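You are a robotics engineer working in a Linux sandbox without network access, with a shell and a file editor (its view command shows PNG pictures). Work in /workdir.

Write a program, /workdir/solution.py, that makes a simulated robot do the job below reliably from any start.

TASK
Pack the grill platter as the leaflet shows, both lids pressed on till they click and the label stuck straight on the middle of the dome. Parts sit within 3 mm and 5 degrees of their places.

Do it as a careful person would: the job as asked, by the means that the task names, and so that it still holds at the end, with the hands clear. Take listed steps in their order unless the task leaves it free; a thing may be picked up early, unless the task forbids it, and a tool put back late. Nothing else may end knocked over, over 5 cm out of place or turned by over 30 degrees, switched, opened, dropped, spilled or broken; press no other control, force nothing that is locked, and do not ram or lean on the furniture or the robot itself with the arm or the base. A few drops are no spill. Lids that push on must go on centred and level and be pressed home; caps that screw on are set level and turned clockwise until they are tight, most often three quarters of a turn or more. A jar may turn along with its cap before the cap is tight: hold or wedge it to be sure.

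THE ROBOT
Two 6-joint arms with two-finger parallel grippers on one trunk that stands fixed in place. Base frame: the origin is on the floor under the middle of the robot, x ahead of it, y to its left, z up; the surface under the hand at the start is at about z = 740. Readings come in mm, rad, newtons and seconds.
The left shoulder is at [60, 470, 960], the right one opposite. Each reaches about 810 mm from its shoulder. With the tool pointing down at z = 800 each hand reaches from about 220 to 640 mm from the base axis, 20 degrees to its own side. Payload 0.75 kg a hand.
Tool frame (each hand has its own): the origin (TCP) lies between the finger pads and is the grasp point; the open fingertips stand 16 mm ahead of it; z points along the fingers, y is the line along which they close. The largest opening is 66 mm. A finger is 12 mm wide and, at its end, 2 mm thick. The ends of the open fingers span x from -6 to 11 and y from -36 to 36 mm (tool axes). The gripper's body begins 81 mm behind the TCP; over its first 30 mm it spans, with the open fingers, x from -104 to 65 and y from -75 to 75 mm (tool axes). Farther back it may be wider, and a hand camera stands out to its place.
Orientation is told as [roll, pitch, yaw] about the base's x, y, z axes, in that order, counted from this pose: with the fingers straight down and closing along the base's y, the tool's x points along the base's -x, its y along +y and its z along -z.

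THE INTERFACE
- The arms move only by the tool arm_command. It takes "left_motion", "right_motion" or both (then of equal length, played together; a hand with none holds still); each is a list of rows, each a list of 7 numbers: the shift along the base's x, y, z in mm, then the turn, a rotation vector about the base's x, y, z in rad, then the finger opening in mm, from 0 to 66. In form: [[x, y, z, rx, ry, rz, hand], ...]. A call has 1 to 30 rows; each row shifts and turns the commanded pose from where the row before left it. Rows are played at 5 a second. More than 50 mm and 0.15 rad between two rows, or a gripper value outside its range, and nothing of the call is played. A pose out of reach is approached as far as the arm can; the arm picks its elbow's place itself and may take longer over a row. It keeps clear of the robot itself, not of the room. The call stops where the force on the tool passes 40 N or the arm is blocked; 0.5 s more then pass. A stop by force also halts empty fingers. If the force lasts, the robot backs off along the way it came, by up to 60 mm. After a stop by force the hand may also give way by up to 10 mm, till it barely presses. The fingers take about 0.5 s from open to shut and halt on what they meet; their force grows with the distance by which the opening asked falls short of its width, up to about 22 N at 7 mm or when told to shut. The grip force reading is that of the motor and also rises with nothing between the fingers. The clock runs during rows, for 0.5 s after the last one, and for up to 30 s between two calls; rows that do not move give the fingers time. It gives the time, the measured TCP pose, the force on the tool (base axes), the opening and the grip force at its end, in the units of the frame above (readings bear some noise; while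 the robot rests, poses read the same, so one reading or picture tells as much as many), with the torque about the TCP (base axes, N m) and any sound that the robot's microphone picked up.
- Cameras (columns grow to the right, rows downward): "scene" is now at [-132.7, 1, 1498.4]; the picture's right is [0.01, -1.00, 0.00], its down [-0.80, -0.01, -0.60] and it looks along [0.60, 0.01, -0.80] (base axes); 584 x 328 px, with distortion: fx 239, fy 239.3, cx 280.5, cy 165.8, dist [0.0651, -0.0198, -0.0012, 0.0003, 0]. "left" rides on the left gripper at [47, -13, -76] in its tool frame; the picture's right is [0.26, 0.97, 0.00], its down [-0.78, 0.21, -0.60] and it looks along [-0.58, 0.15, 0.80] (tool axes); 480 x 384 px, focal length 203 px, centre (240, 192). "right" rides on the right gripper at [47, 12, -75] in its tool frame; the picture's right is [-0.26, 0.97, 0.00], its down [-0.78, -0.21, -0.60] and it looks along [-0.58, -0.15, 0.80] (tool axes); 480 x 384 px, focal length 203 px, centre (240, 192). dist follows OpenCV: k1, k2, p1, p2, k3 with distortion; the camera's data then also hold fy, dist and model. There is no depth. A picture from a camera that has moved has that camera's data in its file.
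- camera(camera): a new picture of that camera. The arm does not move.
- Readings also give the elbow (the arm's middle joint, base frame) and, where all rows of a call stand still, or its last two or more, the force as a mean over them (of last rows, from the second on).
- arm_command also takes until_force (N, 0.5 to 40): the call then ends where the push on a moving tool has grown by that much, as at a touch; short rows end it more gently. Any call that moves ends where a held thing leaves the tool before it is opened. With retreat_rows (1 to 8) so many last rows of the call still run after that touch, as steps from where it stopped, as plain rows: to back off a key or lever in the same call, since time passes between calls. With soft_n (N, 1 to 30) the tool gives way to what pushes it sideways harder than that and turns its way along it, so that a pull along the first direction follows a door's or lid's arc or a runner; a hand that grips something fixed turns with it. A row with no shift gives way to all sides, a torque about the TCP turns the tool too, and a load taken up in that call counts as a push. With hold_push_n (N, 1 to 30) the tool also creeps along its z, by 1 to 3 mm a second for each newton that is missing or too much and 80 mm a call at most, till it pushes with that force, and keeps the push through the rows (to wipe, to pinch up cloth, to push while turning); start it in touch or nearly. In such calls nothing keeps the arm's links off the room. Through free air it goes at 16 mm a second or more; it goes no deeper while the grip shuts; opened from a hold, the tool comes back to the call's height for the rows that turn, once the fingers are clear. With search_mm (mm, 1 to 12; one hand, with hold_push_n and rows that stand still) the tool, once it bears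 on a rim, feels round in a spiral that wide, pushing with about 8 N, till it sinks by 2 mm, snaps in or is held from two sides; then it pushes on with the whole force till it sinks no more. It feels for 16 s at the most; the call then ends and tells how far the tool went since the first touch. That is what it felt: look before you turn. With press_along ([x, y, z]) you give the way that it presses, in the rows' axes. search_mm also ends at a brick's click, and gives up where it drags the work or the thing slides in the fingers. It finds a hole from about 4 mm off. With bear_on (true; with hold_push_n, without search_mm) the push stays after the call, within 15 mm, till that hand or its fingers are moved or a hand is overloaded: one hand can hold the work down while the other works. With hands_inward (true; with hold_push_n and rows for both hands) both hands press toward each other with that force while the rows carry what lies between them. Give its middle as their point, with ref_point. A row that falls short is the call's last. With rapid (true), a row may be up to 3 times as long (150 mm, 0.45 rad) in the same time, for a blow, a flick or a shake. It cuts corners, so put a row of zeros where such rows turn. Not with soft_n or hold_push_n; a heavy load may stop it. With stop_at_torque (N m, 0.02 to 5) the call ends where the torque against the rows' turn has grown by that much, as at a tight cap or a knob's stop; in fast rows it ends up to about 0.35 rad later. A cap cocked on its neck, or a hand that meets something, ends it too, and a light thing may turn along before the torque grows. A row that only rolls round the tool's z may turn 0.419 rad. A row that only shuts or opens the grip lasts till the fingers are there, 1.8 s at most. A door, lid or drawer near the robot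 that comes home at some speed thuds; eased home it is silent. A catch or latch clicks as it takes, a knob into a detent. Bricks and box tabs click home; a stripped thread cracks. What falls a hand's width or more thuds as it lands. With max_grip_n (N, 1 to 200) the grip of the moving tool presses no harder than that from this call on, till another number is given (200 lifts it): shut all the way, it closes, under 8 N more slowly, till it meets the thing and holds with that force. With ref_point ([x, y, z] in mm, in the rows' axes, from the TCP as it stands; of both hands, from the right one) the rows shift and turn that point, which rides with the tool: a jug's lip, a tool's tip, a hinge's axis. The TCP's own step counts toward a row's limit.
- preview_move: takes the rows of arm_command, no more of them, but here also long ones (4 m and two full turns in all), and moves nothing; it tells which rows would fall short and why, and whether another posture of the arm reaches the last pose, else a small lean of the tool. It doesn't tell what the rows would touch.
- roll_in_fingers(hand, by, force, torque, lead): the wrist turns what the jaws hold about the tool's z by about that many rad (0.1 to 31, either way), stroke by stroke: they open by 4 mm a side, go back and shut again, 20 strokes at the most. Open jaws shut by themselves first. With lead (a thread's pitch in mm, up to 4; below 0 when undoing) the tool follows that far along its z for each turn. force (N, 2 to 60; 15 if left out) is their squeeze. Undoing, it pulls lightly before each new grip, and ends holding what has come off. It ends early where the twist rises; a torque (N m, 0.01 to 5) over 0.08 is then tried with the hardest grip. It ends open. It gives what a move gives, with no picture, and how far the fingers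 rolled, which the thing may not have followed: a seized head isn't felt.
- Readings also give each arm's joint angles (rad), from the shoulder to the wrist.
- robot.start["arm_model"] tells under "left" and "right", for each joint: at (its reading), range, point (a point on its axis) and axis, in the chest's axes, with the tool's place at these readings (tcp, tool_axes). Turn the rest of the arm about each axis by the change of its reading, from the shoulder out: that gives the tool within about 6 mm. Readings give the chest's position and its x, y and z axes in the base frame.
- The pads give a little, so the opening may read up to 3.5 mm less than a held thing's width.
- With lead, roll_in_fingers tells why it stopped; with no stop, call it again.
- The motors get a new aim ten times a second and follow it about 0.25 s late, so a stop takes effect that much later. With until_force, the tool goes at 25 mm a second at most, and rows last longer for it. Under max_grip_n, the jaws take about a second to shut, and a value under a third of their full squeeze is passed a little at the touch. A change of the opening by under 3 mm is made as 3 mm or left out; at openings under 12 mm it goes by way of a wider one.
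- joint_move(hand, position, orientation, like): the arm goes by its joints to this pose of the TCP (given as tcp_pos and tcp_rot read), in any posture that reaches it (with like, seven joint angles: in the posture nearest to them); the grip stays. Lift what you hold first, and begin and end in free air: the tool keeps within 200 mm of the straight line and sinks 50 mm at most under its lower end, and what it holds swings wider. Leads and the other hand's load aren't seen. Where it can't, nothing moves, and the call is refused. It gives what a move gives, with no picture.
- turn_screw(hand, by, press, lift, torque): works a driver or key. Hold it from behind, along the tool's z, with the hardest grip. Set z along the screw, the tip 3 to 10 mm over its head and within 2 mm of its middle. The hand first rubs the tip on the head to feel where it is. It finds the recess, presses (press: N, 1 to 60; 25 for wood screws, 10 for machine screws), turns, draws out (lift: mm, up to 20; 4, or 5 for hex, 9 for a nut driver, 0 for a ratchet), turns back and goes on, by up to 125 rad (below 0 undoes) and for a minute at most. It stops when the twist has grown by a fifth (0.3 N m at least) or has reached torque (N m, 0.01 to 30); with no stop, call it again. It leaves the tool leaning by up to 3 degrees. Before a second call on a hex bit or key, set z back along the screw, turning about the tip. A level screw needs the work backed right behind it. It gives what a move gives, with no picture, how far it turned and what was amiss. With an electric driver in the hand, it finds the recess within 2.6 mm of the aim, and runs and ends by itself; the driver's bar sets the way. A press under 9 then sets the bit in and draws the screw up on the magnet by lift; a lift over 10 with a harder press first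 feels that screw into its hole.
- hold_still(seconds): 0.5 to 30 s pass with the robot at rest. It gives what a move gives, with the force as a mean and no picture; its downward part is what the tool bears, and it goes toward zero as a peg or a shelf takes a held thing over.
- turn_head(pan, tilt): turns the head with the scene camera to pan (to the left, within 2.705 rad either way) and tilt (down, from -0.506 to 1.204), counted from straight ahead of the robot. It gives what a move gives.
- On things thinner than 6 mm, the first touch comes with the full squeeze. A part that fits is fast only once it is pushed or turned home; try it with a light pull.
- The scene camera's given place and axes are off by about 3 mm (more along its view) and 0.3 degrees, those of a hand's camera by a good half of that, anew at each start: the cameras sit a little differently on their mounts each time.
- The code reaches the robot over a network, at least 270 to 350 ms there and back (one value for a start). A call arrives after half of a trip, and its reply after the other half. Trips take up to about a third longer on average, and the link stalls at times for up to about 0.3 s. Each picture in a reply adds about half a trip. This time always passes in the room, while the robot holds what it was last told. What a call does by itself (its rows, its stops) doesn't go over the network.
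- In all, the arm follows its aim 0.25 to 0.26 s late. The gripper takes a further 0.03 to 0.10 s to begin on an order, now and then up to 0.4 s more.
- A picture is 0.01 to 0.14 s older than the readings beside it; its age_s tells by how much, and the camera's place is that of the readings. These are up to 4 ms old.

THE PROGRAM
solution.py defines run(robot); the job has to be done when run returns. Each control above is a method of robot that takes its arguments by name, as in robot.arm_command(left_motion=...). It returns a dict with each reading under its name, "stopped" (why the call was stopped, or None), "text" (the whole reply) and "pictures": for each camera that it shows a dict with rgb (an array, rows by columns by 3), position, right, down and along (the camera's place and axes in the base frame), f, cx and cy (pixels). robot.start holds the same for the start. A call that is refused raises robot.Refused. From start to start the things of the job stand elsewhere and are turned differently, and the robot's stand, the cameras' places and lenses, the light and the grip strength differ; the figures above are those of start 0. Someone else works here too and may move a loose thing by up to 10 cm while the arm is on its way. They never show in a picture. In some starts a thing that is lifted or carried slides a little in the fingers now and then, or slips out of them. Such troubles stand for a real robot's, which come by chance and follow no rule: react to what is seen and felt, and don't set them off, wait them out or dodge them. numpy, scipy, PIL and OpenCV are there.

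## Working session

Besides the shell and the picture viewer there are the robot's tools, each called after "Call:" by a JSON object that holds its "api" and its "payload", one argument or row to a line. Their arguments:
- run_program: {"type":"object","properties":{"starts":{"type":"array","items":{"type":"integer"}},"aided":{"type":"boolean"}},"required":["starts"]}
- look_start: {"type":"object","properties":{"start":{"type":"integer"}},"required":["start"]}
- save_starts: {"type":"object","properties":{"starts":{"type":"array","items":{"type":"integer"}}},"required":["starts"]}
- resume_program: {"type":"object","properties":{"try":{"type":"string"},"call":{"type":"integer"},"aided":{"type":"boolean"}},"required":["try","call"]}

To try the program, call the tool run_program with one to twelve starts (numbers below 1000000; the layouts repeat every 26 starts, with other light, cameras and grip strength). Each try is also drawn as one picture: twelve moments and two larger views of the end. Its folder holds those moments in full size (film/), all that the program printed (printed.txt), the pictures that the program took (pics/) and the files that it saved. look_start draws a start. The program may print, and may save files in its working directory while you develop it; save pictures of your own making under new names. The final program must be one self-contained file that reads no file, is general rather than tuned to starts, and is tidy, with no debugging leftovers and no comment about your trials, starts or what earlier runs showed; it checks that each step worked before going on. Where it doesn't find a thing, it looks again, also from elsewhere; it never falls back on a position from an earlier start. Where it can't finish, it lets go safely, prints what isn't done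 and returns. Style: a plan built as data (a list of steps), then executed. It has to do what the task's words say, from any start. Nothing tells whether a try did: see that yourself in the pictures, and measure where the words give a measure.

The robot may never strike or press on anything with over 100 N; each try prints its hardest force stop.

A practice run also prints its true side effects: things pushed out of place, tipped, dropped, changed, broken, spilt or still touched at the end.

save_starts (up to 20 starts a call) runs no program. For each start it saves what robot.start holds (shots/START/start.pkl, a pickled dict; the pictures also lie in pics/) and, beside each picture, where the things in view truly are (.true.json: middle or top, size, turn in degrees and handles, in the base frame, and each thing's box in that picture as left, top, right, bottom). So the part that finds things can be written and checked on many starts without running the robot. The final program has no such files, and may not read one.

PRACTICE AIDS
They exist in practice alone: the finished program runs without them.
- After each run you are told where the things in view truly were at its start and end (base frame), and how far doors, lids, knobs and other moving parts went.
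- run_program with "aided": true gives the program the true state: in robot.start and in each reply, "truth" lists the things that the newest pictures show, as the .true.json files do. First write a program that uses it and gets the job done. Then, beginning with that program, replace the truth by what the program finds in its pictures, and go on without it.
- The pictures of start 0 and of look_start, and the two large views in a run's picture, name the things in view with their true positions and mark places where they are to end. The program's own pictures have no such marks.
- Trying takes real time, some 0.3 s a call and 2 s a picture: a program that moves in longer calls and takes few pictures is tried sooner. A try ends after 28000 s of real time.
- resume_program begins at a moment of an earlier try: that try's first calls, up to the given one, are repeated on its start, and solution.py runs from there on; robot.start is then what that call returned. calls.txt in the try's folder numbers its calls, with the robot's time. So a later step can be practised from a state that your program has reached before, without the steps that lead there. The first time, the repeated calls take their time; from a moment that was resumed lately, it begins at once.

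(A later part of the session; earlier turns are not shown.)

```bash
cd /workdir; cat src/b_arm.py src/c_things.py
```

```text
# ---------------------------------------------------------------- the arms

class Link:
    """The robot's controls, with its newest readings and a count of the clicks it has heard."""

    def __init__(self, robot):
        self.robot = robot
        self.readings = robot.start
        self.clicks = 0

    def call(self, control, **arguments):
        reply = getattr(self.robot, control)(**arguments)
        if "t" in reply:
            self.readings = reply
        heard = [line for line in reply["text"].lower().splitlines() if line.startswith("heard")]
        self.clicks += sum("click" in line or "snap" in line for line in heard)
        return reply

    def picture(self, camera):
        return self.call("camera", camera=camera)["pictures"][camera]


class Arm:
    """Drives one arm in joint space, allowing for the sag and the friction of its soft joints."""

    def __init__(self, link, name, belief):
        start = link.robot.start
        self.link, self.name, self.belief = link, name, belief
        self.chain = Chain(start["arm_model"][name], start["chest position"])
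        self.opening = 66.0
        self.held = None
        self.learnt = np.zeros((6, 2))
        self.doubt = np.tile(np.eye(2) * 0.003 ** 2, (6, 1, 1))
        self.read()
        self.forget_aim()
        along_lens = np.array([[start["pictures"][name][k][i] for k in ("right", "down", "along")] for i in range(3)])
        u, _, vt = np.linalg.svd(along_lens)
        self.lens = inv(self.chain.tool(self.q)) @ frame(start["pictures"][name]["position"], u @ vt)
        self.offset = belief.add(np.radians([1.0, 1.0, 1.0, 2.5, 2.5, 4.0]))
        self.wobble = belief.add(WOBBLE)
        self.mount = belief.add([2.0, 2.0, 2.5, 0.004, 0.004, 0.004])
        self.seen_at = self.q

    def reading(self, what):
        return np.array(self.link.readings[f"{self.name}_{what}"], float)

    def read(self):
        rough = np.delete(self.reading("joint angles"), 2)
        axes = Rotation.from_euler("xyz", self.reading("tcp_rot")).as_matrix() @ POINTING_DOWN
        fine = self.chain.solve(frame(self.reading("tcp_pos"), axes), rough)
        self.q = fine if fine is not None and np.abs(fine - rough).max() < 0.03 else rough
        self.gap = float(self.reading("finger_gap"))

    def give(self, q):
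        """How far each joint's aim has to lead it: a part for its weight and a part for its friction."""
        tool, points, axes = self.chain.links(q)
        lever = np.cross(tool[:3, 3] - 110 * tool[:3, 2] - points, axes)[:, 2] / 1000
        sag = -lever * [0, 0.048, 0.028, 0, 0, 0]
        play = np.array([0.0035, 0.0055, 0.006, 0.003, 0.004, 0.003]) + np.abs(lever) * [0, 0.022, 0, 0, 0, 0]
        return sag + self.learnt[:, 0], np.maximum(play + self.learnt[:, 1], 0.001)

    def learn(self, short, way, travel):
        """Mends the two parts of the give by how far the joints fell short, coming from the given sides."""
        self.doubt[:, 0, 0] += 0.0006 ** 2 + (0.005 * min(travel, 1)) ** 2
        self.doubt[:, 1, 1] += 0.0002 ** 2 + (0.001 * min(travel, 1)) ** 2
        for j in np.nonzero(way)[0]:
            h = np.array([1, way[j]])
            spread = h @ self.doubt[j] @ h + (0.003 if j else 0.0015) ** 2
            gain = self.doubt[j] @ h / spread
            self.learnt[j] += gain * np.clip(short[j], -3 * math.sqrt(spread), 3 * math.sqrt(spread))
            self.doubt[j] -= np.outer(gain, gain) * spread

    def forget_aim(self):
        """After a stop the robot's command is not known: take it to be where the arm is."""
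        self.learnt[:, 0] = 0
        self.doubt[:, 0, :] = self.doubt[:, :, 0] = 0
        self.doubt[:, 0, 0] = 0.015 ** 2
        self.aim = self.q + self.give(self.q)[0]

    def error(self, q):
        """What the joints truly stand at beyond their readings q."""
        x = self.belief.x
        return x[self.offset] + x[self.wobble] * fading(q - self.seen_at)

    @property
    def pose(self):
        return self.chain.tool(self.q + self.error(self.q))

    @property
    def camera(self):
        return self.pose @ nudged(self.lens, self.belief.x[self.mount])

    def joints_for(self, T, near=None):
        q = self.chain.solve(T, near)
        if q is None:
            raise Trouble(f"the {self.name} hand can't reach {np.round(T[:3, 3])}")
        return q - self.error(q - self.belief.x[self.offset])

    def rows_between(self, a, b, pace):
        count = 1
        while True:
            poses = [self.chain.tool(a + (b - a) * k / count) for k in range(count + 1)]
            rows = [gap_between(p, n) for p, n in zip(poses, poses[1:])]
            over = max(max(norm(r[:3]) / pace, norm(r[3:]) / min(0.13, pace / 250)) for r in rows)
            if over <= 1:
                return rows
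            count = max(count + 1, int(count * over))

    def send(self, rows, **options):
        rows = [[float(v) for v in row] + [float(self.opening)] for row in rows]
        for k in range(0, len(rows), 30):
            reply = self.link.call("arm_command", **{f"{self.name}_motion": rows[k:k + 30]}, **options)
            self.read()
            if reply["stopped"] or "out of reach" in reply["text"]:
                self.forget_aim()
                return reply["stopped"] or "out of reach"
        return None

    def aim_at(self, aim, pace=45):
        rows, self.aim = self.rows_between(self.aim, aim, pace), aim
        return rows

    def load(self, q, point, force):
        """The joints' torques with which a point of the tool bears straight down."""
        return self.chain.jacobian(q, apply(self.chain.tool(q), point))[:3].T @ UP * -force / 1000

    def drive(self, path, pace=40, push=0.0):
        """Takes the joint readings through the given angles, and ends with no joint urged on."""
        start = at = self.q
        rows, way = [], np.zeros(6)
        for q in path:
            sag, play = self.give(q)
            moves = np.abs(q - at) > 0.001
            slack = (np.where(moves, np.sign(q - at), way) - way) * play
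            if np.abs(slack).max() > 0.01 and np.abs(q - at).max() > 0.015:
                rows += self.aim_at(self.aim + 0.8 * slack)
            way, at = np.where(moves, np.sign(q - at), way), np.where(moves, q, at)
            rows += self.aim_at(at + sag + way * play + self.load(q, TIP, push) / JOINT_STIFFNESS, pace)
        rows += [np.zeros(6)] * 4 + self.aim_at(at + sag)
        stop = self.send(rows)
        if stop:
            raise Trouble(f"the {self.name} arm was stopped: {stop}")
        if not push:
            self.learn(at - self.q, way, norm(at - start))

    def swing_to(self, q):
        """Lets the robot move the joints itself, as rows can't lead the wrist through its straight posture."""
        aim = q + self.give(q)[0]
        T = self.chain.tool(aim)
        angles = Rotation.from_matrix(T[:3, :3] @ POINTING_DOWN).as_euler("xyz")
        reply = self.link.call("joint_move", hand=self.name, position=T[:3, 3].tolist(), orientation=angles.tolist(),
                               like=np.insert(aim, 2, 0).tolist())
        self.read()
        self.aim = aim
        if reply["stopped"] or np.abs(self.q - q).max() > 0.2:
            self.forget_aim()
            raise Trouble(f"the {self.name} arm didn't get its wrist round")

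    def follow(self, path, pace):
        """Drives along a path in free air, which may bend the wrist over to its other side."""
        while path:
            straight = np.abs(np.array(path)[:, 4]) < 0.2
            if path[-1][4] * self.q[4] > 0 or not straight.any():
                return self.drive(path, pace)
            first, last = np.nonzero(straight)[0][[0, -1]]
            if first:
                self.drive(path[:first], pace)
            self.swing_to(path[min(last + 1, len(path) - 1)])
            path = path[last + 2:]

    def line_to(self, *targets, pace=30, push=0.0):
        """Moves the tool along straight lines through the given frames."""
        path, T, q = [], self.pose, self.q
        for target in targets:
            d = gap_between(T, target)
            count = int(max(norm(d[:3]) / pace, norm(d[3:]) * 250 / pace)) + 1
            for k in range(1, count + 1):
                q = self.joints_for(nudged(T, d * k / count), q)
                path.append(q)
            T = target
        self.drive(path, pace * 1.5 if pace < 30 else 45, push)

    def ease_to(self, T, point=(0, 0, 0), stiffness=40.0):
        """A short, exact move of a point of the tool.

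        A heavy joint lands less surely than the wrist does, so the wrist takes over its part
        where that costs only a slight lean.
        """
        at = apply(self.pose, point)
        weights = np.r_[1, 1, 1, np.full(3, stiffness)]
        wanted = weights * np.r_[apply(T, point) - at, gap_between(self.pose, T)[3:]]
        J = weights[:, None] * self.chain.jacobian(self.q + self.error(self.q), at)
        scatter = 0.002 * np.linalg.norm(J[:3, :3], axis=0)
        choices = []
        for heavy in itertools.product((0, 1), repeat=3):
            used = J * np.r_[heavy, 1, 1, 1]
            step = np.linalg.solve(used.T @ used + 30 * np.eye(6), used.T @ wanted)
            choices.append((norm(J @ step - wanted) ** 2 + norm(heavy * scatter) ** 2, heavy, step))
        self.drive([self.q + min(choices)[2]])

    def miss(self, T, point=(0, 0, 0)):
        return apply(T, point) - apply(self.pose, point)

    def settle_at(self, T, point=(0, 0, 0), within=1.0, height=1.5, tries=4, stiffness=40.0):
        """Eases a point of the tool to its place; gives the distance that is left sideways."""
        for _ in range(tries):
            d = self.miss(T, point)
            if norm(d[:2]) < within and abs(d[2]) < height:
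                break
            self.ease_to(shifted(T, -UP * d[2] * (abs(d[2]) < height)), point, stiffness)
        return norm(self.miss(T, point)[:2])

    def press(self, T, point, force):
        """Bears straight down with a point of the tool, giving each joint just its share of the load."""
        q = self.joints_for(T, self.q)
        torque = self.load(q, point, force)
        sag, play = self.give(q)
        lead = torque / JOINT_STIFFNESS + play * np.tanh(torque / 1.5)
        return self.send(self.aim_at(q + sag + lead, 5) + [np.zeros(6)] * 3)

    def grip(self, opening, force=None, rows=1):
        self.opening = float(np.clip(opening, 0, 66))
        self.send([np.zeros(6)] * rows, **({} if force is None else {"max_grip_n": force}))


JOINT_STIFFNESS = np.array([170, 170, 270, 140, 140, 140])
WOBBLE = np.radians([0.15, 0.2, 0.25, 0.35, 0.35, 0.4])


def fading(joint_travel):
    """How much of the joints' passing error is left after they have travelled so far."""
    return math.exp(-norm(joint_travel) / 0.8)


class Belief:
    """A Gaussian over the arms' errors and the places of the things."""

    def __init__(self):
        self.x = np.zeros(0)
        self.cov = np.zeros((0, 0))

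    def add(self, spread):
        part = slice(len(self.x), len(self.x) + len(spread))
        self.x = np.r_[self.x, np.zeros(len(spread))]
        self.cov = np.pad(self.cov, (0, len(spread)))
        self.reset(part, spread)
        return part

    def reset(self, part, spread):
        self.x[part] = 0
        self.cov[part, :] = self.cov[:, part] = 0
        self.cov[part, part] = np.diag(np.square(spread))

    def loosen(self, part, spread, keep=1.0):
        self.x[part] *= keep
        self.cov[part, :] *= keep
        self.cov[:, part] *= keep
        self.cov[part, part] += np.diag(np.square(spread))

    def share(self, indices, spread):
        """Allows for one error that all of the given numbers have in common."""
        self.cov[np.ix_(indices, indices)] += spread ** 2

    def spread(self, part):
        return np.sqrt(np.diag(self.cov)[part])


# ---------------------------------------------------------------- the things

def sausage_body():
    rings = []
    for x, r in ((43, 12), (47, 11.3), (50, 9.7), (53, 6.6), (54.5, 3.4), (55, 0.5)):
        ring = outline(r, r, r, 0, r / 4)[0]
        rings += [np.c_[np.full(len(ring), k * x), ring[:, 0], np.maximum(ring[:, 1] + 11, 0)] for k in (1, -1)]
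    return np.vstack(rings)


TRAY_FLOOR, RING_RIM, SLOT_RIM = 3.0, 6.6, 9.8
ROUND_POCKETS = [(x, y) for x in (-105.0, 105.0) for y in (-70.0, 0.0, 70.0)]
LONG_POCKETS = [(0.0, y) for y in (87.0, -87.0, 51.0, -51.0)]


def tray_walls():
    """Edges of the tray's upright faces, which look darker than its level ones.

    Gives points, the way each face looks, and +1 where the face rises from the edge, -1 where it hangs.
    """
    walls = [((0, 0), 147, 107, 8, TRAY_FLOOR, -1, 1), ((0, 0), 151.7, 111.8, 9, 26, -1, -1)]
    for centre, inner in [(c, 28.1) for c in ROUND_POCKETS] + [((0, 0), 22.6)]:
        outer = inner + 4.4
        walls += [(centre, inner, inner, inner, TRAY_FLOOR, -1, 1), (centre, inner, inner, inner, 7.3, -1, -1),
                  (centre, outer, outer, outer, 8, 1, -1), (centre, outer, outer, outer, TRAY_FLOOR, 1, 1)]
    for centre in LONG_POCKETS:
        walls += [(centre, 58.7, 13.6, 5, TRAY_FLOOR, -1, 1), (centre, 58.7, 13.6, 5, 10.4, -1, -1)]
    parts = []
    for centre, a, b, r, z, facing, rises in walls:
        points, normals = outline(a, b, r, z, 5)
        parts.append(np.c_[points + [*centre, 0], normals * facing, np.full(len(points), rises)])
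    parts = np.vstack(parts)
    return parts[:, :3], parts[:, 3:6], parts[:, 6]


TRAY_WALLS = tray_walls()
PATTY = lathe((23.5, 0), (25.3, 3), (25.8, 9), (25.3, 15), (23.5, 18))

DOME_TOP = 45.0
DOME_SEAT = frame((0, 0, 18.5))
LID_SEAT = frame((0, 0, 24))
DOME_RIBS = [box(x - 12, x + 12, -38, 38, DOME_TOP, 62) for x in (-99, 99)]
LABEL_ON_FEEDER = frame((0, -52.8, 75))
LABEL_PAPER, LABEL_BAND = box(-42.5, 42.5, -35, 20.5, 0, 0.1), box(-42.5, 42.5, 20.5, 35, 0, 0.1)

# Each kind: its convex body (origin under its middle) and the colour that sets it off.
KINDS = {
    "tray": (np.vstack([outline(159.8, 119.6, 20, 23.7, 3)[0], outline(159.8, 119.6, 20, 19, 3)[0],
                        outline(156, 116, 17, 26, 3)[0], outline(149, 109, 10, 0, 3)[0]]), "dark"),
    "plain patty": (PATTY, "red"),
    "cheese patty": (np.vstack([PATTY, lathe((20, 20))]), "red"),
    "sausage": (sausage_body(), "red"),
    "butter cup": (lathe((20, 0), (24.5, 31), (24.5, 32)), "yellow"),
    "cup lid": (lathe((28, 0), (28, 10), (27, 11)), "green"),
    "feeder": (box(-58.8, 58.8, -54.2, 54.2, 0, 71.7), "dark"),
    "dome": (np.vstack([outline(165, 125, 22, 0)[0], outline(141.5, 101.5, 12, DOME_TOP)[0]]), "blue"),
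    "label": (box(-42.5, 42.5, -35, 35, 0, 0.1), "white"),
    "patty board": (box(-130, 130, -95, 95, 0, 8), "light"),
    "sausage board": (box(-145, 145, -45, 45, 0, 8), "light"),
}

# The room that each kind takes, as rounded blocks: middle x, y, half sides, corner radius, top, wall if hollow.
BLOCKS = {
    "tray": [(0, 0, 150, 110, 10, TRAY_FLOOR, 0), (0, 0, 160, 120, 20, 26, 9)],
    "plain patty": [(0, 0, 26, 26, 26, 18, 0)],
    "cheese patty": [(0, 0, 26, 26, 26, 20, 0)],
    "sausage": [(0, 0, 55, 12, 12, 15, 0), (0, 0, 51, 8, 8, 23, 0)],
    "butter cup": [(0, 0, 24.5, 24.5, 24.5, 32, 0)],
    "cup lid": [(0, 0, 28, 28, 28, 11, 0)],
    "feeder": [(0, -4, 60, 60, 0, 75, 0)],
    "label": [(0, 0, 43, 36, 0, 1, 0)],
    "dome": [(0, 0, 165, 125, 22, 22, 0), (0, 0, 153, 113, 15, DOME_TOP, 0),
             (-99, 0, 12, 38, 2, 62, 0), (99, 0, 12, 38, 2, 62, 0)],
    "patty board": [(0, 0, 130, 95, 0, 8, 0)],
    "sausage board": [(0, 0, 145, 45, 0, 8, 0)],
}
BUTTER = lathe((22.3, 30.5))

TIP = np.array([3.0, 0.0, 16.0])

# A finger, as two convex pieces, when shut; and its three edges that stand out in the hand's picture.
FINGER = (np.array([[9, 0, 16], [-3, 0, 16], [8, 2, 16], [-2, 2, 16], [-26, 4, -53], [-30, 30, -75],
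                    [16, 0, -40], [18, 24, -40]], float),
          np.array([[26, 18, -42], [24, 4, -40], [34, 7, -56], [30, 24, -50], [-21, 6, -56], [-15, 5, -78],
                    [32, 6, -73], [20, 28, -73], [-30, 30, -78]], float))
FINGER_EDGES = (((-1.8, 0.2, 16.1), (-21.7, 5.6, -40.1), 24), ((-1, 0.1, 16.7), (7, 0.2, 16.9), 6),
                ((8.2, 2.8, 16.0), (14.6, 15.6, -14.8), 16))

# The rest of the hand: the fingers' rail, a rear housing and the motor as x, y and z ranges, and the camera.
HAND_BOXES = ((-20, 20, -75, 75, -103, -81), (-104, -28, -28, 28, -140, -103), (-32, 32, -36, 36, -215, -103))
HAND_CAMERA = np.array([(x, y, z) for x, z in ((55, -70), (65, -84), (50, -98), (38, -82)) for y in (-25, -8, 8, 25)])


def hand_shell():
    points = [HAND_CAMERA]
    for ranges in HAND_BOXES:
        low, high = np.array(ranges[::2]), np.array(ranges[1::2])
        grid = np.array(list(itertools.product(*(np.linspace(a, b, (b - a) // 24 + 2) for a, b in zip(low, high)))))
        points.append(grid[((grid == low) | (grid == high)).any(1)])
    return np.vstack(points)


HAND_SHELL = hand_shell()


def finger_shell(gap):
    return np.array([(x, side * (gap / 2 + y), 16 - back) for back in (0, 4, 8, 13, 19, 27, 38, 52, 68)
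                     for x in (-3 - back / 3, 3, 9 + back / 8 + max(0, back - 40) * 0.6)
                     for y in (0, 2 + back * 0.39) for side in (1, -1)])


def room_around(points, blocks):
    """Each point's distance from the nearest block, or from the table."""
    x, y, yaw, a, b, r, top, wall = blocks.T
    dx, dy = points[:, :1] - x, points[:, 1:2] - y
    beside = beyond_outline(dx * np.cos(yaw) + dy * np.sin(yaw), dy * np.cos(yaw) - dx * np.sin(yaw), a, b, r)
    beside = np.where(wall > 0, np.maximum(beside, -beside - wall), beside)
    above = points[:, 2:] - top
    room = np.where((beside > 0) & (above > 0), np.hypot(beside, above), np.maximum(beside, above))
    return np.minimum(room.min(1, initial=1000), points[:, 2] - TABLE)


RESTING = np.array([1, 1, 0.02, 0.0002, 0.0002, 0.012])


class Thing:
    """Something on the table or in a hand; its frame is kept in the axes of whatever carries it."""

    def __init__(self, kind, belief):
        self.kind, self.belief = kind, belief
        self.body, self.colour = KINDS[kind]
        self.part = belief.add(np.ones(6))
        self.base = self.holder = self.pocket = self.origin = None
        self.lost = self.veiled = False
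        self.flat_from = -math.inf

    def put(self, T, spread, holder=None, about=None):
        self.base, self.holder, self.lost = T, holder, False
        self.belief.reset(self.part, np.full(6, 1e-5))
        self.unsettle(spread, about)

    def unsettle(self, spread, about=None):
        """Allows that the thing has shifted, and turned about the fingers or another point."""
        if about is None:
            about = self.local[:3, 3] if self.holder is None else TIP
        lever = np.eye(6)
        lever[:3, 3:] = np.cross(self.local[:3, 3] - about, np.eye(3))
        self.belief.cov[self.part, self.part] += lever @ np.diag(np.square(spread)) @ lever.T

    def fix_to(self, other, seat):
        self.part, self.base, self.holder = other.part, other.base @ seat, None

    @property
    def local(self):
        return nudged(self.base, self.belief.x[self.part])

    @property
    def pose(self):
        return self.local if self.holder is None else self.holder.pose @ self.local

    @property
    def place(self):
        return self.pose[:3, 3]

    def blocks(self):
        T = self.pose
        return [(*apply(T, [x, y, 0])[:2], yaw_of(T), a, b, r, T[2, 3] + top, wall)
                for x, y, a, b, r, top, wall in BLOCKS[self.kind]]
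```

```bash
cd /workdir; cat src/d_vision.py src/e_find.py
```

```text
# ---------------------------------------------------------------- pictures

def sample(image, uv, mode=cv2.INTER_LINEAR, outside=0):
    uv = np.asarray(uv, np.float32)
    flat = uv.reshape(-1, 1, 2) if uv.ndim != 3 else uv
    if flat.size == 0:
        return np.zeros(uv.shape[:-1] + image.shape[2:], image.dtype)
    parts = [cv2.remap(image, flat[k:k + 30000], None, mode, borderValue=outside) for k in range(0, len(flat), 30000)]
    return np.concatenate(parts).reshape(uv.shape[:-1] + image.shape[2:])


class View:
    """A picture, its camera, and maps of the colours that the things are told by."""

    def __init__(self, picture, pose=None):
        self.focus = np.array([picture["f"], picture.get("fy", picture["f"])], float)
        self.centre = np.array([picture["cx"], picture["cy"]], float)
        self.lens = picture.get("dist")
        axes = np.array([picture["right"], picture["down"], picture["along"]], float).T
        self.pose = frame(picture["position"], axes) if pose is None else pose
        rgb = picture["rgb"].astype(np.float32)
        self.size = np.array(rgb.shape[1::-1])
        pixels = rgb.reshape(-1, 3)[::7]
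        grey = pixels[(pixels.min(1) > 70) & (pixels.max(1) < 245) & (pixels.max(1) < 1.5 * pixels.min(1))]
        cast = np.median(grey / grey.mean(1, keepdims=True), 0) if len(grey) > 200 else np.ones(3, np.float32)
        self.rgb = rgb / cast
        r, g, b = cv2.split(cv2.GaussianBlur(self.rgb, (0, 0), 0.6))
        light = (r + g + b) / 3
        self.maps = {
            "red": (r - np.minimum(g, b)) / 70,
            "yellow": (np.minimum(r, g) - b) / 35,
            "green": (g - np.maximum(r, b)) / 35,
            "dark": np.clip((140 - light) / 100, 0, 1),
            "shade": -np.log(light + 8) * 1.5,
            "light": light / 100,
            "white": cv2.morphologyEx(np.minimum(g, b), cv2.MORPH_CLOSE, np.ones((7, 7))) / 100,
        }
        blue = cv2.GaussianBlur((b - r) / light.clip(60), (0, 0), 1.0)
        grain = np.median(np.abs(blue[2:] - blue[:-2])[light[2:] > 80]) if light.max() > 90 else 1
        self.maps["blue"] = blue * 0.06 / max(grain, 0.002)
        self.hidden = np.zeros(rgb.shape[:2], np.uint8)

    def project(self, P):
        X = (P - self.pose[:3, 3]) @ self.pose[:3, :3]
        xy = X[..., :2] / np.maximum(X[..., 2:], 1)
        if self.lens is not None:
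            k1, k2, p1, p2, k3 = self.lens
            x, y = xy[..., :1], xy[..., 1:]
            r2 = np.minimum(x * x + y * y, 2.6)
            xy = xy * (1 + r2 * (k1 + r2 * (k2 + r2 * k3))) + np.concatenate(
                [2 * p1 * x * y + p2 * (r2 + 2 * x * x), 2 * p2 * x * y + p1 * (r2 + 2 * y * y)], -1)
        return self.centre + self.focus * xy, X[..., 2]

    def within(self, uv, margin=2):
        return np.all((uv >= margin) & (uv <= self.size - 1 - margin), -1)

    def cover(self, mask, vertices, value=1):
        """Paints a convex body's shape into a mask."""
        uv, depth = self.project(vertices)
        if (depth > 3).sum() > 2:
            hull = cv2.convexHull(np.clip(uv[depth > 3] * 4, -20000, 20000).astype(np.int32))
            cv2.fillConvexPoly(mask, hull, value, shift=2)

    def silhouette(self, vertices, step=3.0):
        """Points along a convex body's outline, with the outward normals in the picture."""
        uv, depth = self.project(vertices)
        ahead = depth > 15
        if ahead.sum() < 3:
            return np.zeros((0, 3)), np.zeros((0, 2))
        vertices, uv, depth = vertices[ahead], uv[ahead], depth[ahead]
        a = cv2.convexHull(uv.astype(np.float32), returnPoints=False)[:, 0]
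        b = np.roll(a, -1)
        side = uv[b] - uv[a]
        length = np.linalg.norm(side, axis=1) + 1e-9
        ends = np.r_[0, np.cumsum(length)]
        along = np.arange(step / 2, ends[-1], step)
        k = np.searchsorted(ends, along) - 1
        t = (along - ends[k]) / length[k]
        t = t * depth[a[k]] / (t * depth[a[k]] + (1 - t) * depth[b[k]])
        points = vertices[a[k]] + (vertices[b[k]] - vertices[a[k]]) * t[:, None]
        normals = np.c_[side[k, 1], -side[k, 0]] / length[k, None]
        if ((uv[a[k]] - uv.mean(0)) * normals).sum() < 0:
            normals = -normals
        whole = ahead.all() | (np.linalg.norm(vertices[b[k]] - vertices[a[k]], axis=1) < 12)
        return points[whole], normals[whole]

    def across(self, points, tangents, toward):
        """Normals in the picture of lines through points, on the side of the given directions."""
        uv = self.project(points)[0]
        d = self.project(points + 0.2 * tangents)[0] - uv
        n = np.c_[d[:, 1], -d[:, 0]] / (np.linalg.norm(d, axis=1, keepdims=True) + 1e-9)
        reach = ((self.project(points + toward)[0] - uv) * n).sum(1)
        return n * np.sign(reach)[:, None], np.abs(reach)

    def find_edges(self, colour, points, normals, span, hidden, least):
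        """Looks along each normal for the place where a colour ends.

        Gives the pixels, which points could be looked at, and which of them showed an edge.
        """
        uv = self.project(points)[0]
        t = np.arange(-span - 1.5, span + 1.6, 0.5)
        line = uv[:, None] + normals[:, None] * t[None, :, None]
        sideways = normals[:, None, ::-1] * [1, -1]
        values = np.mean([sample(self.maps[colour], line + k * sideways)
                          for k in ((-3, 0, 3) if colour == "blue" else (0,))], 0)
        blocked = (sample(hidden, line, cv2.INTER_NEAREST, 1) > 0) | ~self.within(line, 1)
        fall = np.where(blocked[:, :-4] | blocked[:, 4:], 0, values[:, :-4] - values[:, 4:])
        t = t[2:-2]
        k = np.clip((fall * (1 - 0.5 * (t / (span + 1)) ** 2)).argmax(1), 1, len(t) - 2)
        a, b, c = (fall[np.arange(len(uv)), k + j] for j in (-1, 0, 1))
        offset = t[k] + 0.5 * np.clip(0.5 * (a - c) / np.minimum(a - 2 * b + c, -1e-6), -1, 1)
        middle = len(t) // 2 + 2
        open_ = ~blocked[:, middle - 3:middle + 4].any(1)
        return uv + normals * offset[:, None], open_, open_ & (b > least) & (a > 0) & (c > 0)


def grown(mask, by):
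    return cv2.dilate(mask, np.ones((2 * by + 1, 2 * by + 1), np.uint8))


def finger_pieces(gap):
    return [(piece + [0, gap / 2, 0]) * [1, k, 1] for piece in FINGER for k in (1, -1)]


def arm_mask(view, arm):
    """Where an arm and its hand stand in a picture."""
    mask = np.zeros_like(view.hidden)
    tool, joints, _ = arm.chain.links(arm.q + arm.error(arm.q))
    for piece in [box(*ranges) for ranges in HAND_BOXES] + [HAND_CAMERA] + finger_pieces(arm.gap):
        view.cover(mask, apply(tool, piece))
    for a, b in ((joints[0] - 120 * UP, joints[0]), (joints[0], joints[2]), (joints[2], joints[3])):
        for t in np.linspace(0, 1, 9):
            view.cover(mask, box(-42, 42, -42, 42, -42, 42) + a + (b - a) * t)
    return grown(mask, 4)


def thing_edges(view, thing, span):
    """The edges that a thing should show, in groups of (colour, points, normals, share of full weight)."""
    T = thing.pose
    if thing.kind == "dome":
        return [("blue", *view.silhouette(apply(T, thing.body)), 0.5)] + [
            (thing.colour, *view.silhouette(apply(T, rib)), 1) for rib in DOME_RIBS]
    if thing.kind == "label":
        eye = apply(inv(T), view.pose[:3, 3])
        faces = (("white", LABEL_PAPER), ("red", LABEL_BAND)) if eye[2] > 0.25 * norm(eye) else ()
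        return [(colour, points[flat], normals[flat], 1) for colour, face in faces
                for points, normals in [view.silhouette(apply(T, face))]
                for flat in [apply(inv(T), points)[:, 0] > thing.flat_from]]
    if thing.kind == "butter cup":
        return [("yellow", *view.silhouette(apply(T, BUTTER)), 1)]
    groups = [(thing.colour, *view.silhouette(apply(T, thing.body)), 2 if thing.kind == "tray" else 1)]
    if thing.kind == "tray" and span <= 4 and not thing.veiled:
        points, facing, rises = TRAY_WALLS
        sight = apply(inv(T), view.pose[:3, 3]) - points
        sight /= np.linalg.norm(sight, axis=1, keepdims=True)
        at_rim = points + sight * ((26 - points[:, 2]) / np.maximum(sight[:, 2], 0.01))[:, None]
        shows = ((sight * facing).sum(1) > 0.15) & (
            (points[:, 2] > 20) | (np.abs(at_rim[:, :2]) < [150, 110]).all(1))
        points, facing, rises = apply(T, points[shows]), facing[shows] @ T[:3, :3].T, rises[shows]
        normals, width = view.across(points, np.cross(facing, UP), -UP * rises[:, None])
        groups.append(("shade", points[width > 0.25], normals[width > 0.25], 4))
    return groups


def finger_edges(view, arm):
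    T, groups = arm.pose, []
    for k in (1, -1):
        for a, b, count in FINGER_EDGES:
            a, b = ((np.array(v) + [0, arm.gap / 2, 0]) * [1, k, 1] for v in (a, b))
            points = apply(T, a + (b - a) * np.linspace(0.08, 0.9, count)[:, None])
            inside = apply(T, [0, k * (arm.gap / 2 + 4), -10])
            groups.append((points, -view.across(points, np.tile(T[:3, :3] @ (b - a), (count, 1)) / 20,
                                                (inside - points) * 0.05)[0]))
    return [("dark", np.vstack([g[0] for g in groups]), np.vstack([g[1] for g in groups]), 2)]


class Fit:
    """Fits the believed world to one picture of a hand's camera, by the things' edges."""

    def __init__(self, arm, view, things):
        self.arm, self.view, self.belief = arm, view, arm.belief
        self.things = things
        self.prior = self.belief.x.copy()
        self.certainty = np.linalg.inv(self.belief.cov)
        self.information = self.certainty
        self.support = {}

    def mask_for(self, thing):
        """Where the fingers, the other arm and nearer things hide a thing."""
        eye = self.view.pose[:3, 3]
        mask = np.zeros_like(self.view.hidden)
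        for other in self.things:
            if other is not thing and other.kind not in ("tray", "dome") and thing.kind not in ("label", "dome") and (
                    thing.kind == "tray" or other.kind == "label" or norm(other.place - eye) < norm(thing.place - eye)):
                self.view.cover(mask, apply(other.pose, other.body))
            if other.kind == "dome" and thing.veiled:
                for rib in DOME_RIBS:
                    self.view.cover(mask, apply(other.pose, rib))
        return grown(mask, 3) | self.view.hidden

    def measure(self, thing, span):
        view, found, looked = self.view, [], 0
        if thing is None:
            groups, hidden = finger_edges(view, self.arm), np.zeros_like(view.hidden)
        else:
            groups = thing_edges(view, thing, span)
            groups = [(c, P[k], n[k], share) for c, P, n, share in groups
                      for k in [view.within(view.project(P)[0]) & (view.project(P)[1] > 15)] if k.sum() > 3]
            hidden = self.mask_for(thing) if groups else None
        carrier = self.arm.pose if thing is None else thing.pose
        least = 0.06 if thing is not None and thing.veiled else 0.15
        for colour, points, normals, share in groups:
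            pixels, open_, seen = view.find_edges(colour, points, normals, span, hidden, least)
            looked += open_.sum()
            if seen.sum() > 3:
                found.append((apply(inv(carrier), points[seen]), normals[seen], pixels[seen], share))
        return found, looked

    def residuals(self, thing, local, normals, pixels):
        """How far the edges lie from the model, and how that changes with the belief."""
        arm, view = self.arm, self.view
        tool, eye, axes = arm.pose, view.pose[:3, 3], view.pose[:3, :3]
        carrier = tool if thing is None else thing.pose
        points = apply(carrier, local)
        uv, depth = view.project(points)
        pull = np.c_[normals * view.focus, -(normals * (uv - view.centre)).sum(1)] @ axes.T / depth[:, None]

        def by_motion(about, R=np.eye(3)):
            return np.c_[pull @ R, np.cross(points - about, pull) @ R]

        J = np.zeros((len(points), len(self.prior)))
        J[:, arm.mount] = -by_motion(eye, tool[:3, :3])
        holder = arm if thing is None else thing.holder
        if thing is not None:
            J[:, thing.part] = by_motion(carrier[:3, 3], np.eye(3) if holder is None else holder.pose[:3, :3])
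        for mover, sign in ((arm, -1), (holder, 1)):
            if mover is not None and holder is not arm:
                by_joints = sign * by_motion(eye) @ mover.chain.jacobian(mover.q + mover.error(mover.q), eye)
                J[:, mover.offset] += by_joints
                J[:, mover.wobble] += by_joints
        return ((pixels - uv) * normals).sum(1), J, view.focus[0] / depth

    def refine(self, subjects, spans):
        for span in spans:
            self.view.pose = self.arm.camera
            measured = [(thing, *self.measure(thing, span)) for thing in subjects]
            scale = max(span / 4, 0.6)
            for _ in range(3):
                H, b = self.certainty.copy(), self.certainty @ (self.prior - self.belief.x)
                for thing, found, looked in measured:
                    agreeing = 0
                    for local, normals, pixels, share in found:
                        r, J, zoom = self.residuals(thing, local, normals, pixels)
                        rough = zoom * (0.55 if thing is not None and thing.colour == "red" else 0.1)
                        stray = r - np.clip(np.median(r), -0.7, 0.7)
                        w = min(1, 20 * share / len(r)) / (scale ** 2 + rough ** 2 + stray ** 2)
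                        # All of an outline's edges may lie a little too far out or in.
                        common, total = J.T @ w, w.sum() + 1 / (0.4 ** 2 + np.mean(rough) ** 2)
                        H += J.T @ (J * w[:, None]) - np.outer(common, common) / total
                        b += J.T @ (w * r) - common * (w @ r) / total
                        agreeing += int((np.abs(r) < np.hypot(1.6, 2.2 * rough)).sum())
                    self.support[thing] = (agreeing, int(looked))
                self.belief.x += np.linalg.solve(H, b)
                self.information = H
                self.view.pose = self.arm.camera

    def agrees(self, thing, least=12, share=0.55):
        agreeing, looked = self.support.get(thing, (0, 0))
        return agreeing >= least and agreeing >= share * looked

    def denies(self, thing):
        agreeing, looked = self.support.get(thing, (0, 0))
        return looked >= 10 and agreeing < 0.35 * looked

    def undo(self):
        self.belief.x = self.prior.copy()
        self.information = self.certainty
        self.view.pose = self.arm.camera

    def keep(self):
        self.belief.cov = np.linalg.inv(self.information)


# ---------------------------------------------------------------- finding things

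CELL = 3.0
GRID = np.stack(np.meshgrid(np.arange(190, 860, CELL), np.arange(-560, 830, CELL), indexing="ij"), -1)
FOOD = ("plain patty", "cheese patty", "sausage", "butter cup")
COUNTS = {"tray": 1, "feeder": 1, "patty board": 1, "sausage board": 1, "plain patty": 3, "cheese patty": 3,
          "sausage": 4, "butter cup": 1, "cup lid": 1, "dome": 1}


def distances(point):
    return np.linalg.norm(GRID - point[:2], axis=-1)


def from_above(view, image, height):
    """An image of a view, laid on the level plane so high over the table; hidden cells are not a number."""
    uv, depth = view.project(np.dstack([GRID, np.full(GRID.shape[:2], TABLE + height)]))
    hidden = (sample(view.hidden, uv, cv2.INTER_NEAREST, 1) > 0) | (depth < 40)
    return np.where(hidden, np.nan, sample(image.astype(np.float32), uv)).astype(np.float32)


def band(top, yaw, a, b, r, inner, outer, middle=(0, 0)):
    """For every cell, the mean over a band along a rounded rectangle's outline, if half of it shows."""
    n = int((math.hypot(a, b) + max(outer, 0) + norm(middle)) / CELL) + 1
    cells = np.stack(np.meshgrid(*[np.arange(-n, n + 1) * CELL] * 2, indexing="ij"), -1) @ rot_z(yaw)[:2, :2]
    d = beyond_outline(cells[..., 0] - middle[0], cells[..., 1] - middle[1], a, b, r)
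    weights = (np.clip((d - inner) / CELL + 0.5, 0, 1) * np.clip((outer - d) / CELL + 0.5, 0, 1)).astype(np.float32)
    sums = cv2.filter2D(np.dstack([np.nan_to_num(top), np.isfinite(top).astype(np.float32)]), -1,
                        weights / weights.sum(), borderType=cv2.BORDER_CONSTANT)
    return np.where(sums[..., 1] > 0.5, sums[..., 0] / np.maximum(sums[..., 1], 0.5), np.nan)


def contrast(top, yaw, a, b, r, depth, middle=(0, 0)):
    """How much more of a colour lies just inside a rounded rectangle than just outside it."""
    return band(top, yaw, a, b, r, -depth, -2, middle) - band(top, yaw, a, b, r, 3, 11, middle)


def best_places(score_at, period, step, least, count=1, a=24, b=24):
    """The best-scoring middles and turns, as (score, x, y, yaw)."""
    yaws = np.arange(0, period, step)
    scores = np.nan_to_num(np.array([score_at(yaw) for yaw in yaws]), nan=-1)
    found = []
    for _ in range(count):
        at = np.array(np.unravel_index(scores.argmax(), scores.shape))
        peak = scores[tuple(at)]
        if peak < least:
            break
        near = scores[np.ix_(*[(k + np.arange(-1, 2)) % n for k, n in zip(at, scores.shape)])]
        lines = [np.moveaxis(near, axis, 0).max((1, 2)) for axis in range(3)]
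        fine = [np.clip(0.5 * (u - w) / min(u - 2 * v + w, -1e-6), -0.5, 0.5) for u, v, w in lines]
        middle = GRID[at[1], at[2]] + np.array(fine[1:]) * CELL
        found.append((peak, *middle, yaws[at[0]] + fine[0] * step * (len(yaws) > 2)))
        x, y = np.moveaxis((GRID - middle) @ rot_z(found[-1][3])[:2, :2], -1, 0)
        scores[:, beyond_outline(x, y, 1.8 * a, 1.8 * b, 1.8 * b) < 0] = -1
    return found


class Search:
    """Looks for the kinds of things in one view, by their colours and their shapes as seen from above."""

    def __init__(self, view):
        self.view = view
        light = view.maps["light"]
        self.brightness = light / np.nanmedian(from_above(view, light, 0))
        self.dark = np.clip((0.75 - self.brightness) / 0.3, 0, 1)
        red, yellow = (view.maps[colour] / light.clip(0.7) for colour in ("red", "yellow"))
        self.cheese = yellow / red.clip(0.3)
        self.butter = np.clip(yellow * 3 - 0.3, 0, 1) * (red < 0.8 * yellow) * (yellow < 1.4)
        self.meat = np.clip(red * 3 - 0.3, 0, 1) * (1 - self.butter)
        self.known = {}

    def discs(self, image, height, radius, least, count=1, where=1):
        top = from_above(self.view, image, height)
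        return best_places(lambda _: contrast(top, 0, radius, radius, radius, radius) * where, 1, 1, least, count)

    def slabs(self, image, height, a, b, r, depth, least, step=0.087, count=1, where=1):
        top = from_above(self.view, image, height)
        return best_places(lambda yaw: contrast(top, yaw, a, b, r, depth) * where, math.pi, step, least, count, a, b)

    def shows(self, point):
        """Whether the view has a clear sight of a place and its surroundings."""
        uv = self.view.project(point + outline(40, 40, 40, 10, 15)[0])[0]
        return not sample(self.view.hidden, uv, cv2.INTER_NEAREST, 1).any()

    def where_food_may_lie(self):
        """Not on the leaflet's pictures, and not on the red band of the label."""
        where = GRID[..., 0] < 680
        for _, x, y, yaw in self.places("feeder"):
            stripe = apply(frame((x, y, TABLE), rot_z(yaw)) @ LABEL_ON_FEEDER, [0, 27, 0])
            sight = stripe - self.view.pose[:3, 3]
            where &= distances(stripe + sight * (TABLE + 19 - stripe[2]) / sight[2]) > 45
        return where

    def places(self, kind):
        """The places of a kind, as (score, x, y, yaw)."""
            self.known[kind] = self.look_for(kind)
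        return self.known[kind]

    def look_for(self, kind):
        view = self.view
        if kind == "tray":
            return self.slabs(self.dark, 20, 161, 121, 20, 14, 0.5)
        if kind == "patty":
            return self.discs(self.meat, 19, 27, 0.65, 6, self.where_food_may_lie())
        if kind.endswith("patty"):
            cheese = from_above(view, self.cheese, 21)
            return [p for p in self.places("patty")
                    if (np.nanmean(cheese[distances(p[1:]) < 12]) > 0.7) == (kind == "cheese patty")]
        if kind == "sausage":
            return self.slabs(self.meat, 19, 55, 12.5, 12, 12, 0.6, 0.174, 4, self.where_food_may_lie())
        if kind == "butter cup":
            return self.discs(self.butter, 31, 22, 0.45)
        if kind == "cup lid":
            return self.discs(np.clip(view.maps["green"] * 1.5 - 0.2, 0, 1), 8, 29, 0.5)
        if kind.endswith("board"):
            goods = np.array(self.places(kind.split()[0])).reshape(-1, 4)[:, 1:3]
            if len(goods) < 3:
                return []
            row = np.linalg.svd(goods - goods.mean(0))[2][0]
            top, near = from_above(view, np.clip(self.brightness * 4 - 4, 0, 1), 8), distances(goods.mean(0)) < 45
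            return best_places(lambda yaw: contrast(top, yaw, *BLOCKS[kind][0][2:4], 1, 10) * near * (
                abs(rot_z(yaw)[:2, 0] @ row) > 0.9), math.pi, 0.087, 0.1)
        if kind == "feeder":
            lid, stripe, paper = (from_above(view, image, 75) for image in (
                self.dark * (1 - self.meat), self.meat, (1 - self.dark) * (1 - self.meat)))
            y = LABEL_ON_FEEDER[1, 3]
            return best_places(lambda yaw: (
                band(lid, yaw, 54, 32, 1, -40, 0, (0, 20)) * band(paper, yaw, 40, 24, 1, -40, 0, (0, y - 8))
                * band(stripe, yaw, 40, 7, 1, -40, 0, (0, y + 27))), 2 * math.pi, 0.131, 0.42)
        # The clear dome shows by its two ribs, which are a little lighter than what lies round them.
        top = from_above(view, np.log(self.brightness + 0.03), 55)
        around = cv2.medianBlur((np.nan_to_num(top) * 80 + 128).clip(0, 255).astype(np.uint8), 31)
        relief = top - (around.astype(np.float32) - 128) / 80
        relief = np.where(np.abs(relief) > 0.3, -0.05, relief.clip(-0.05, 0.08))
        return best_places(lambda yaw: np.minimum(*(
            band(relief, yaw, 11, 38, 1, -12, -1, (x, 0)) - band(np.abs(relief), yaw, 11, 38, 1, 7, 20, (x, 0))
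            for x in (-100, 100))), math.pi, 0.087, 0.025)
```

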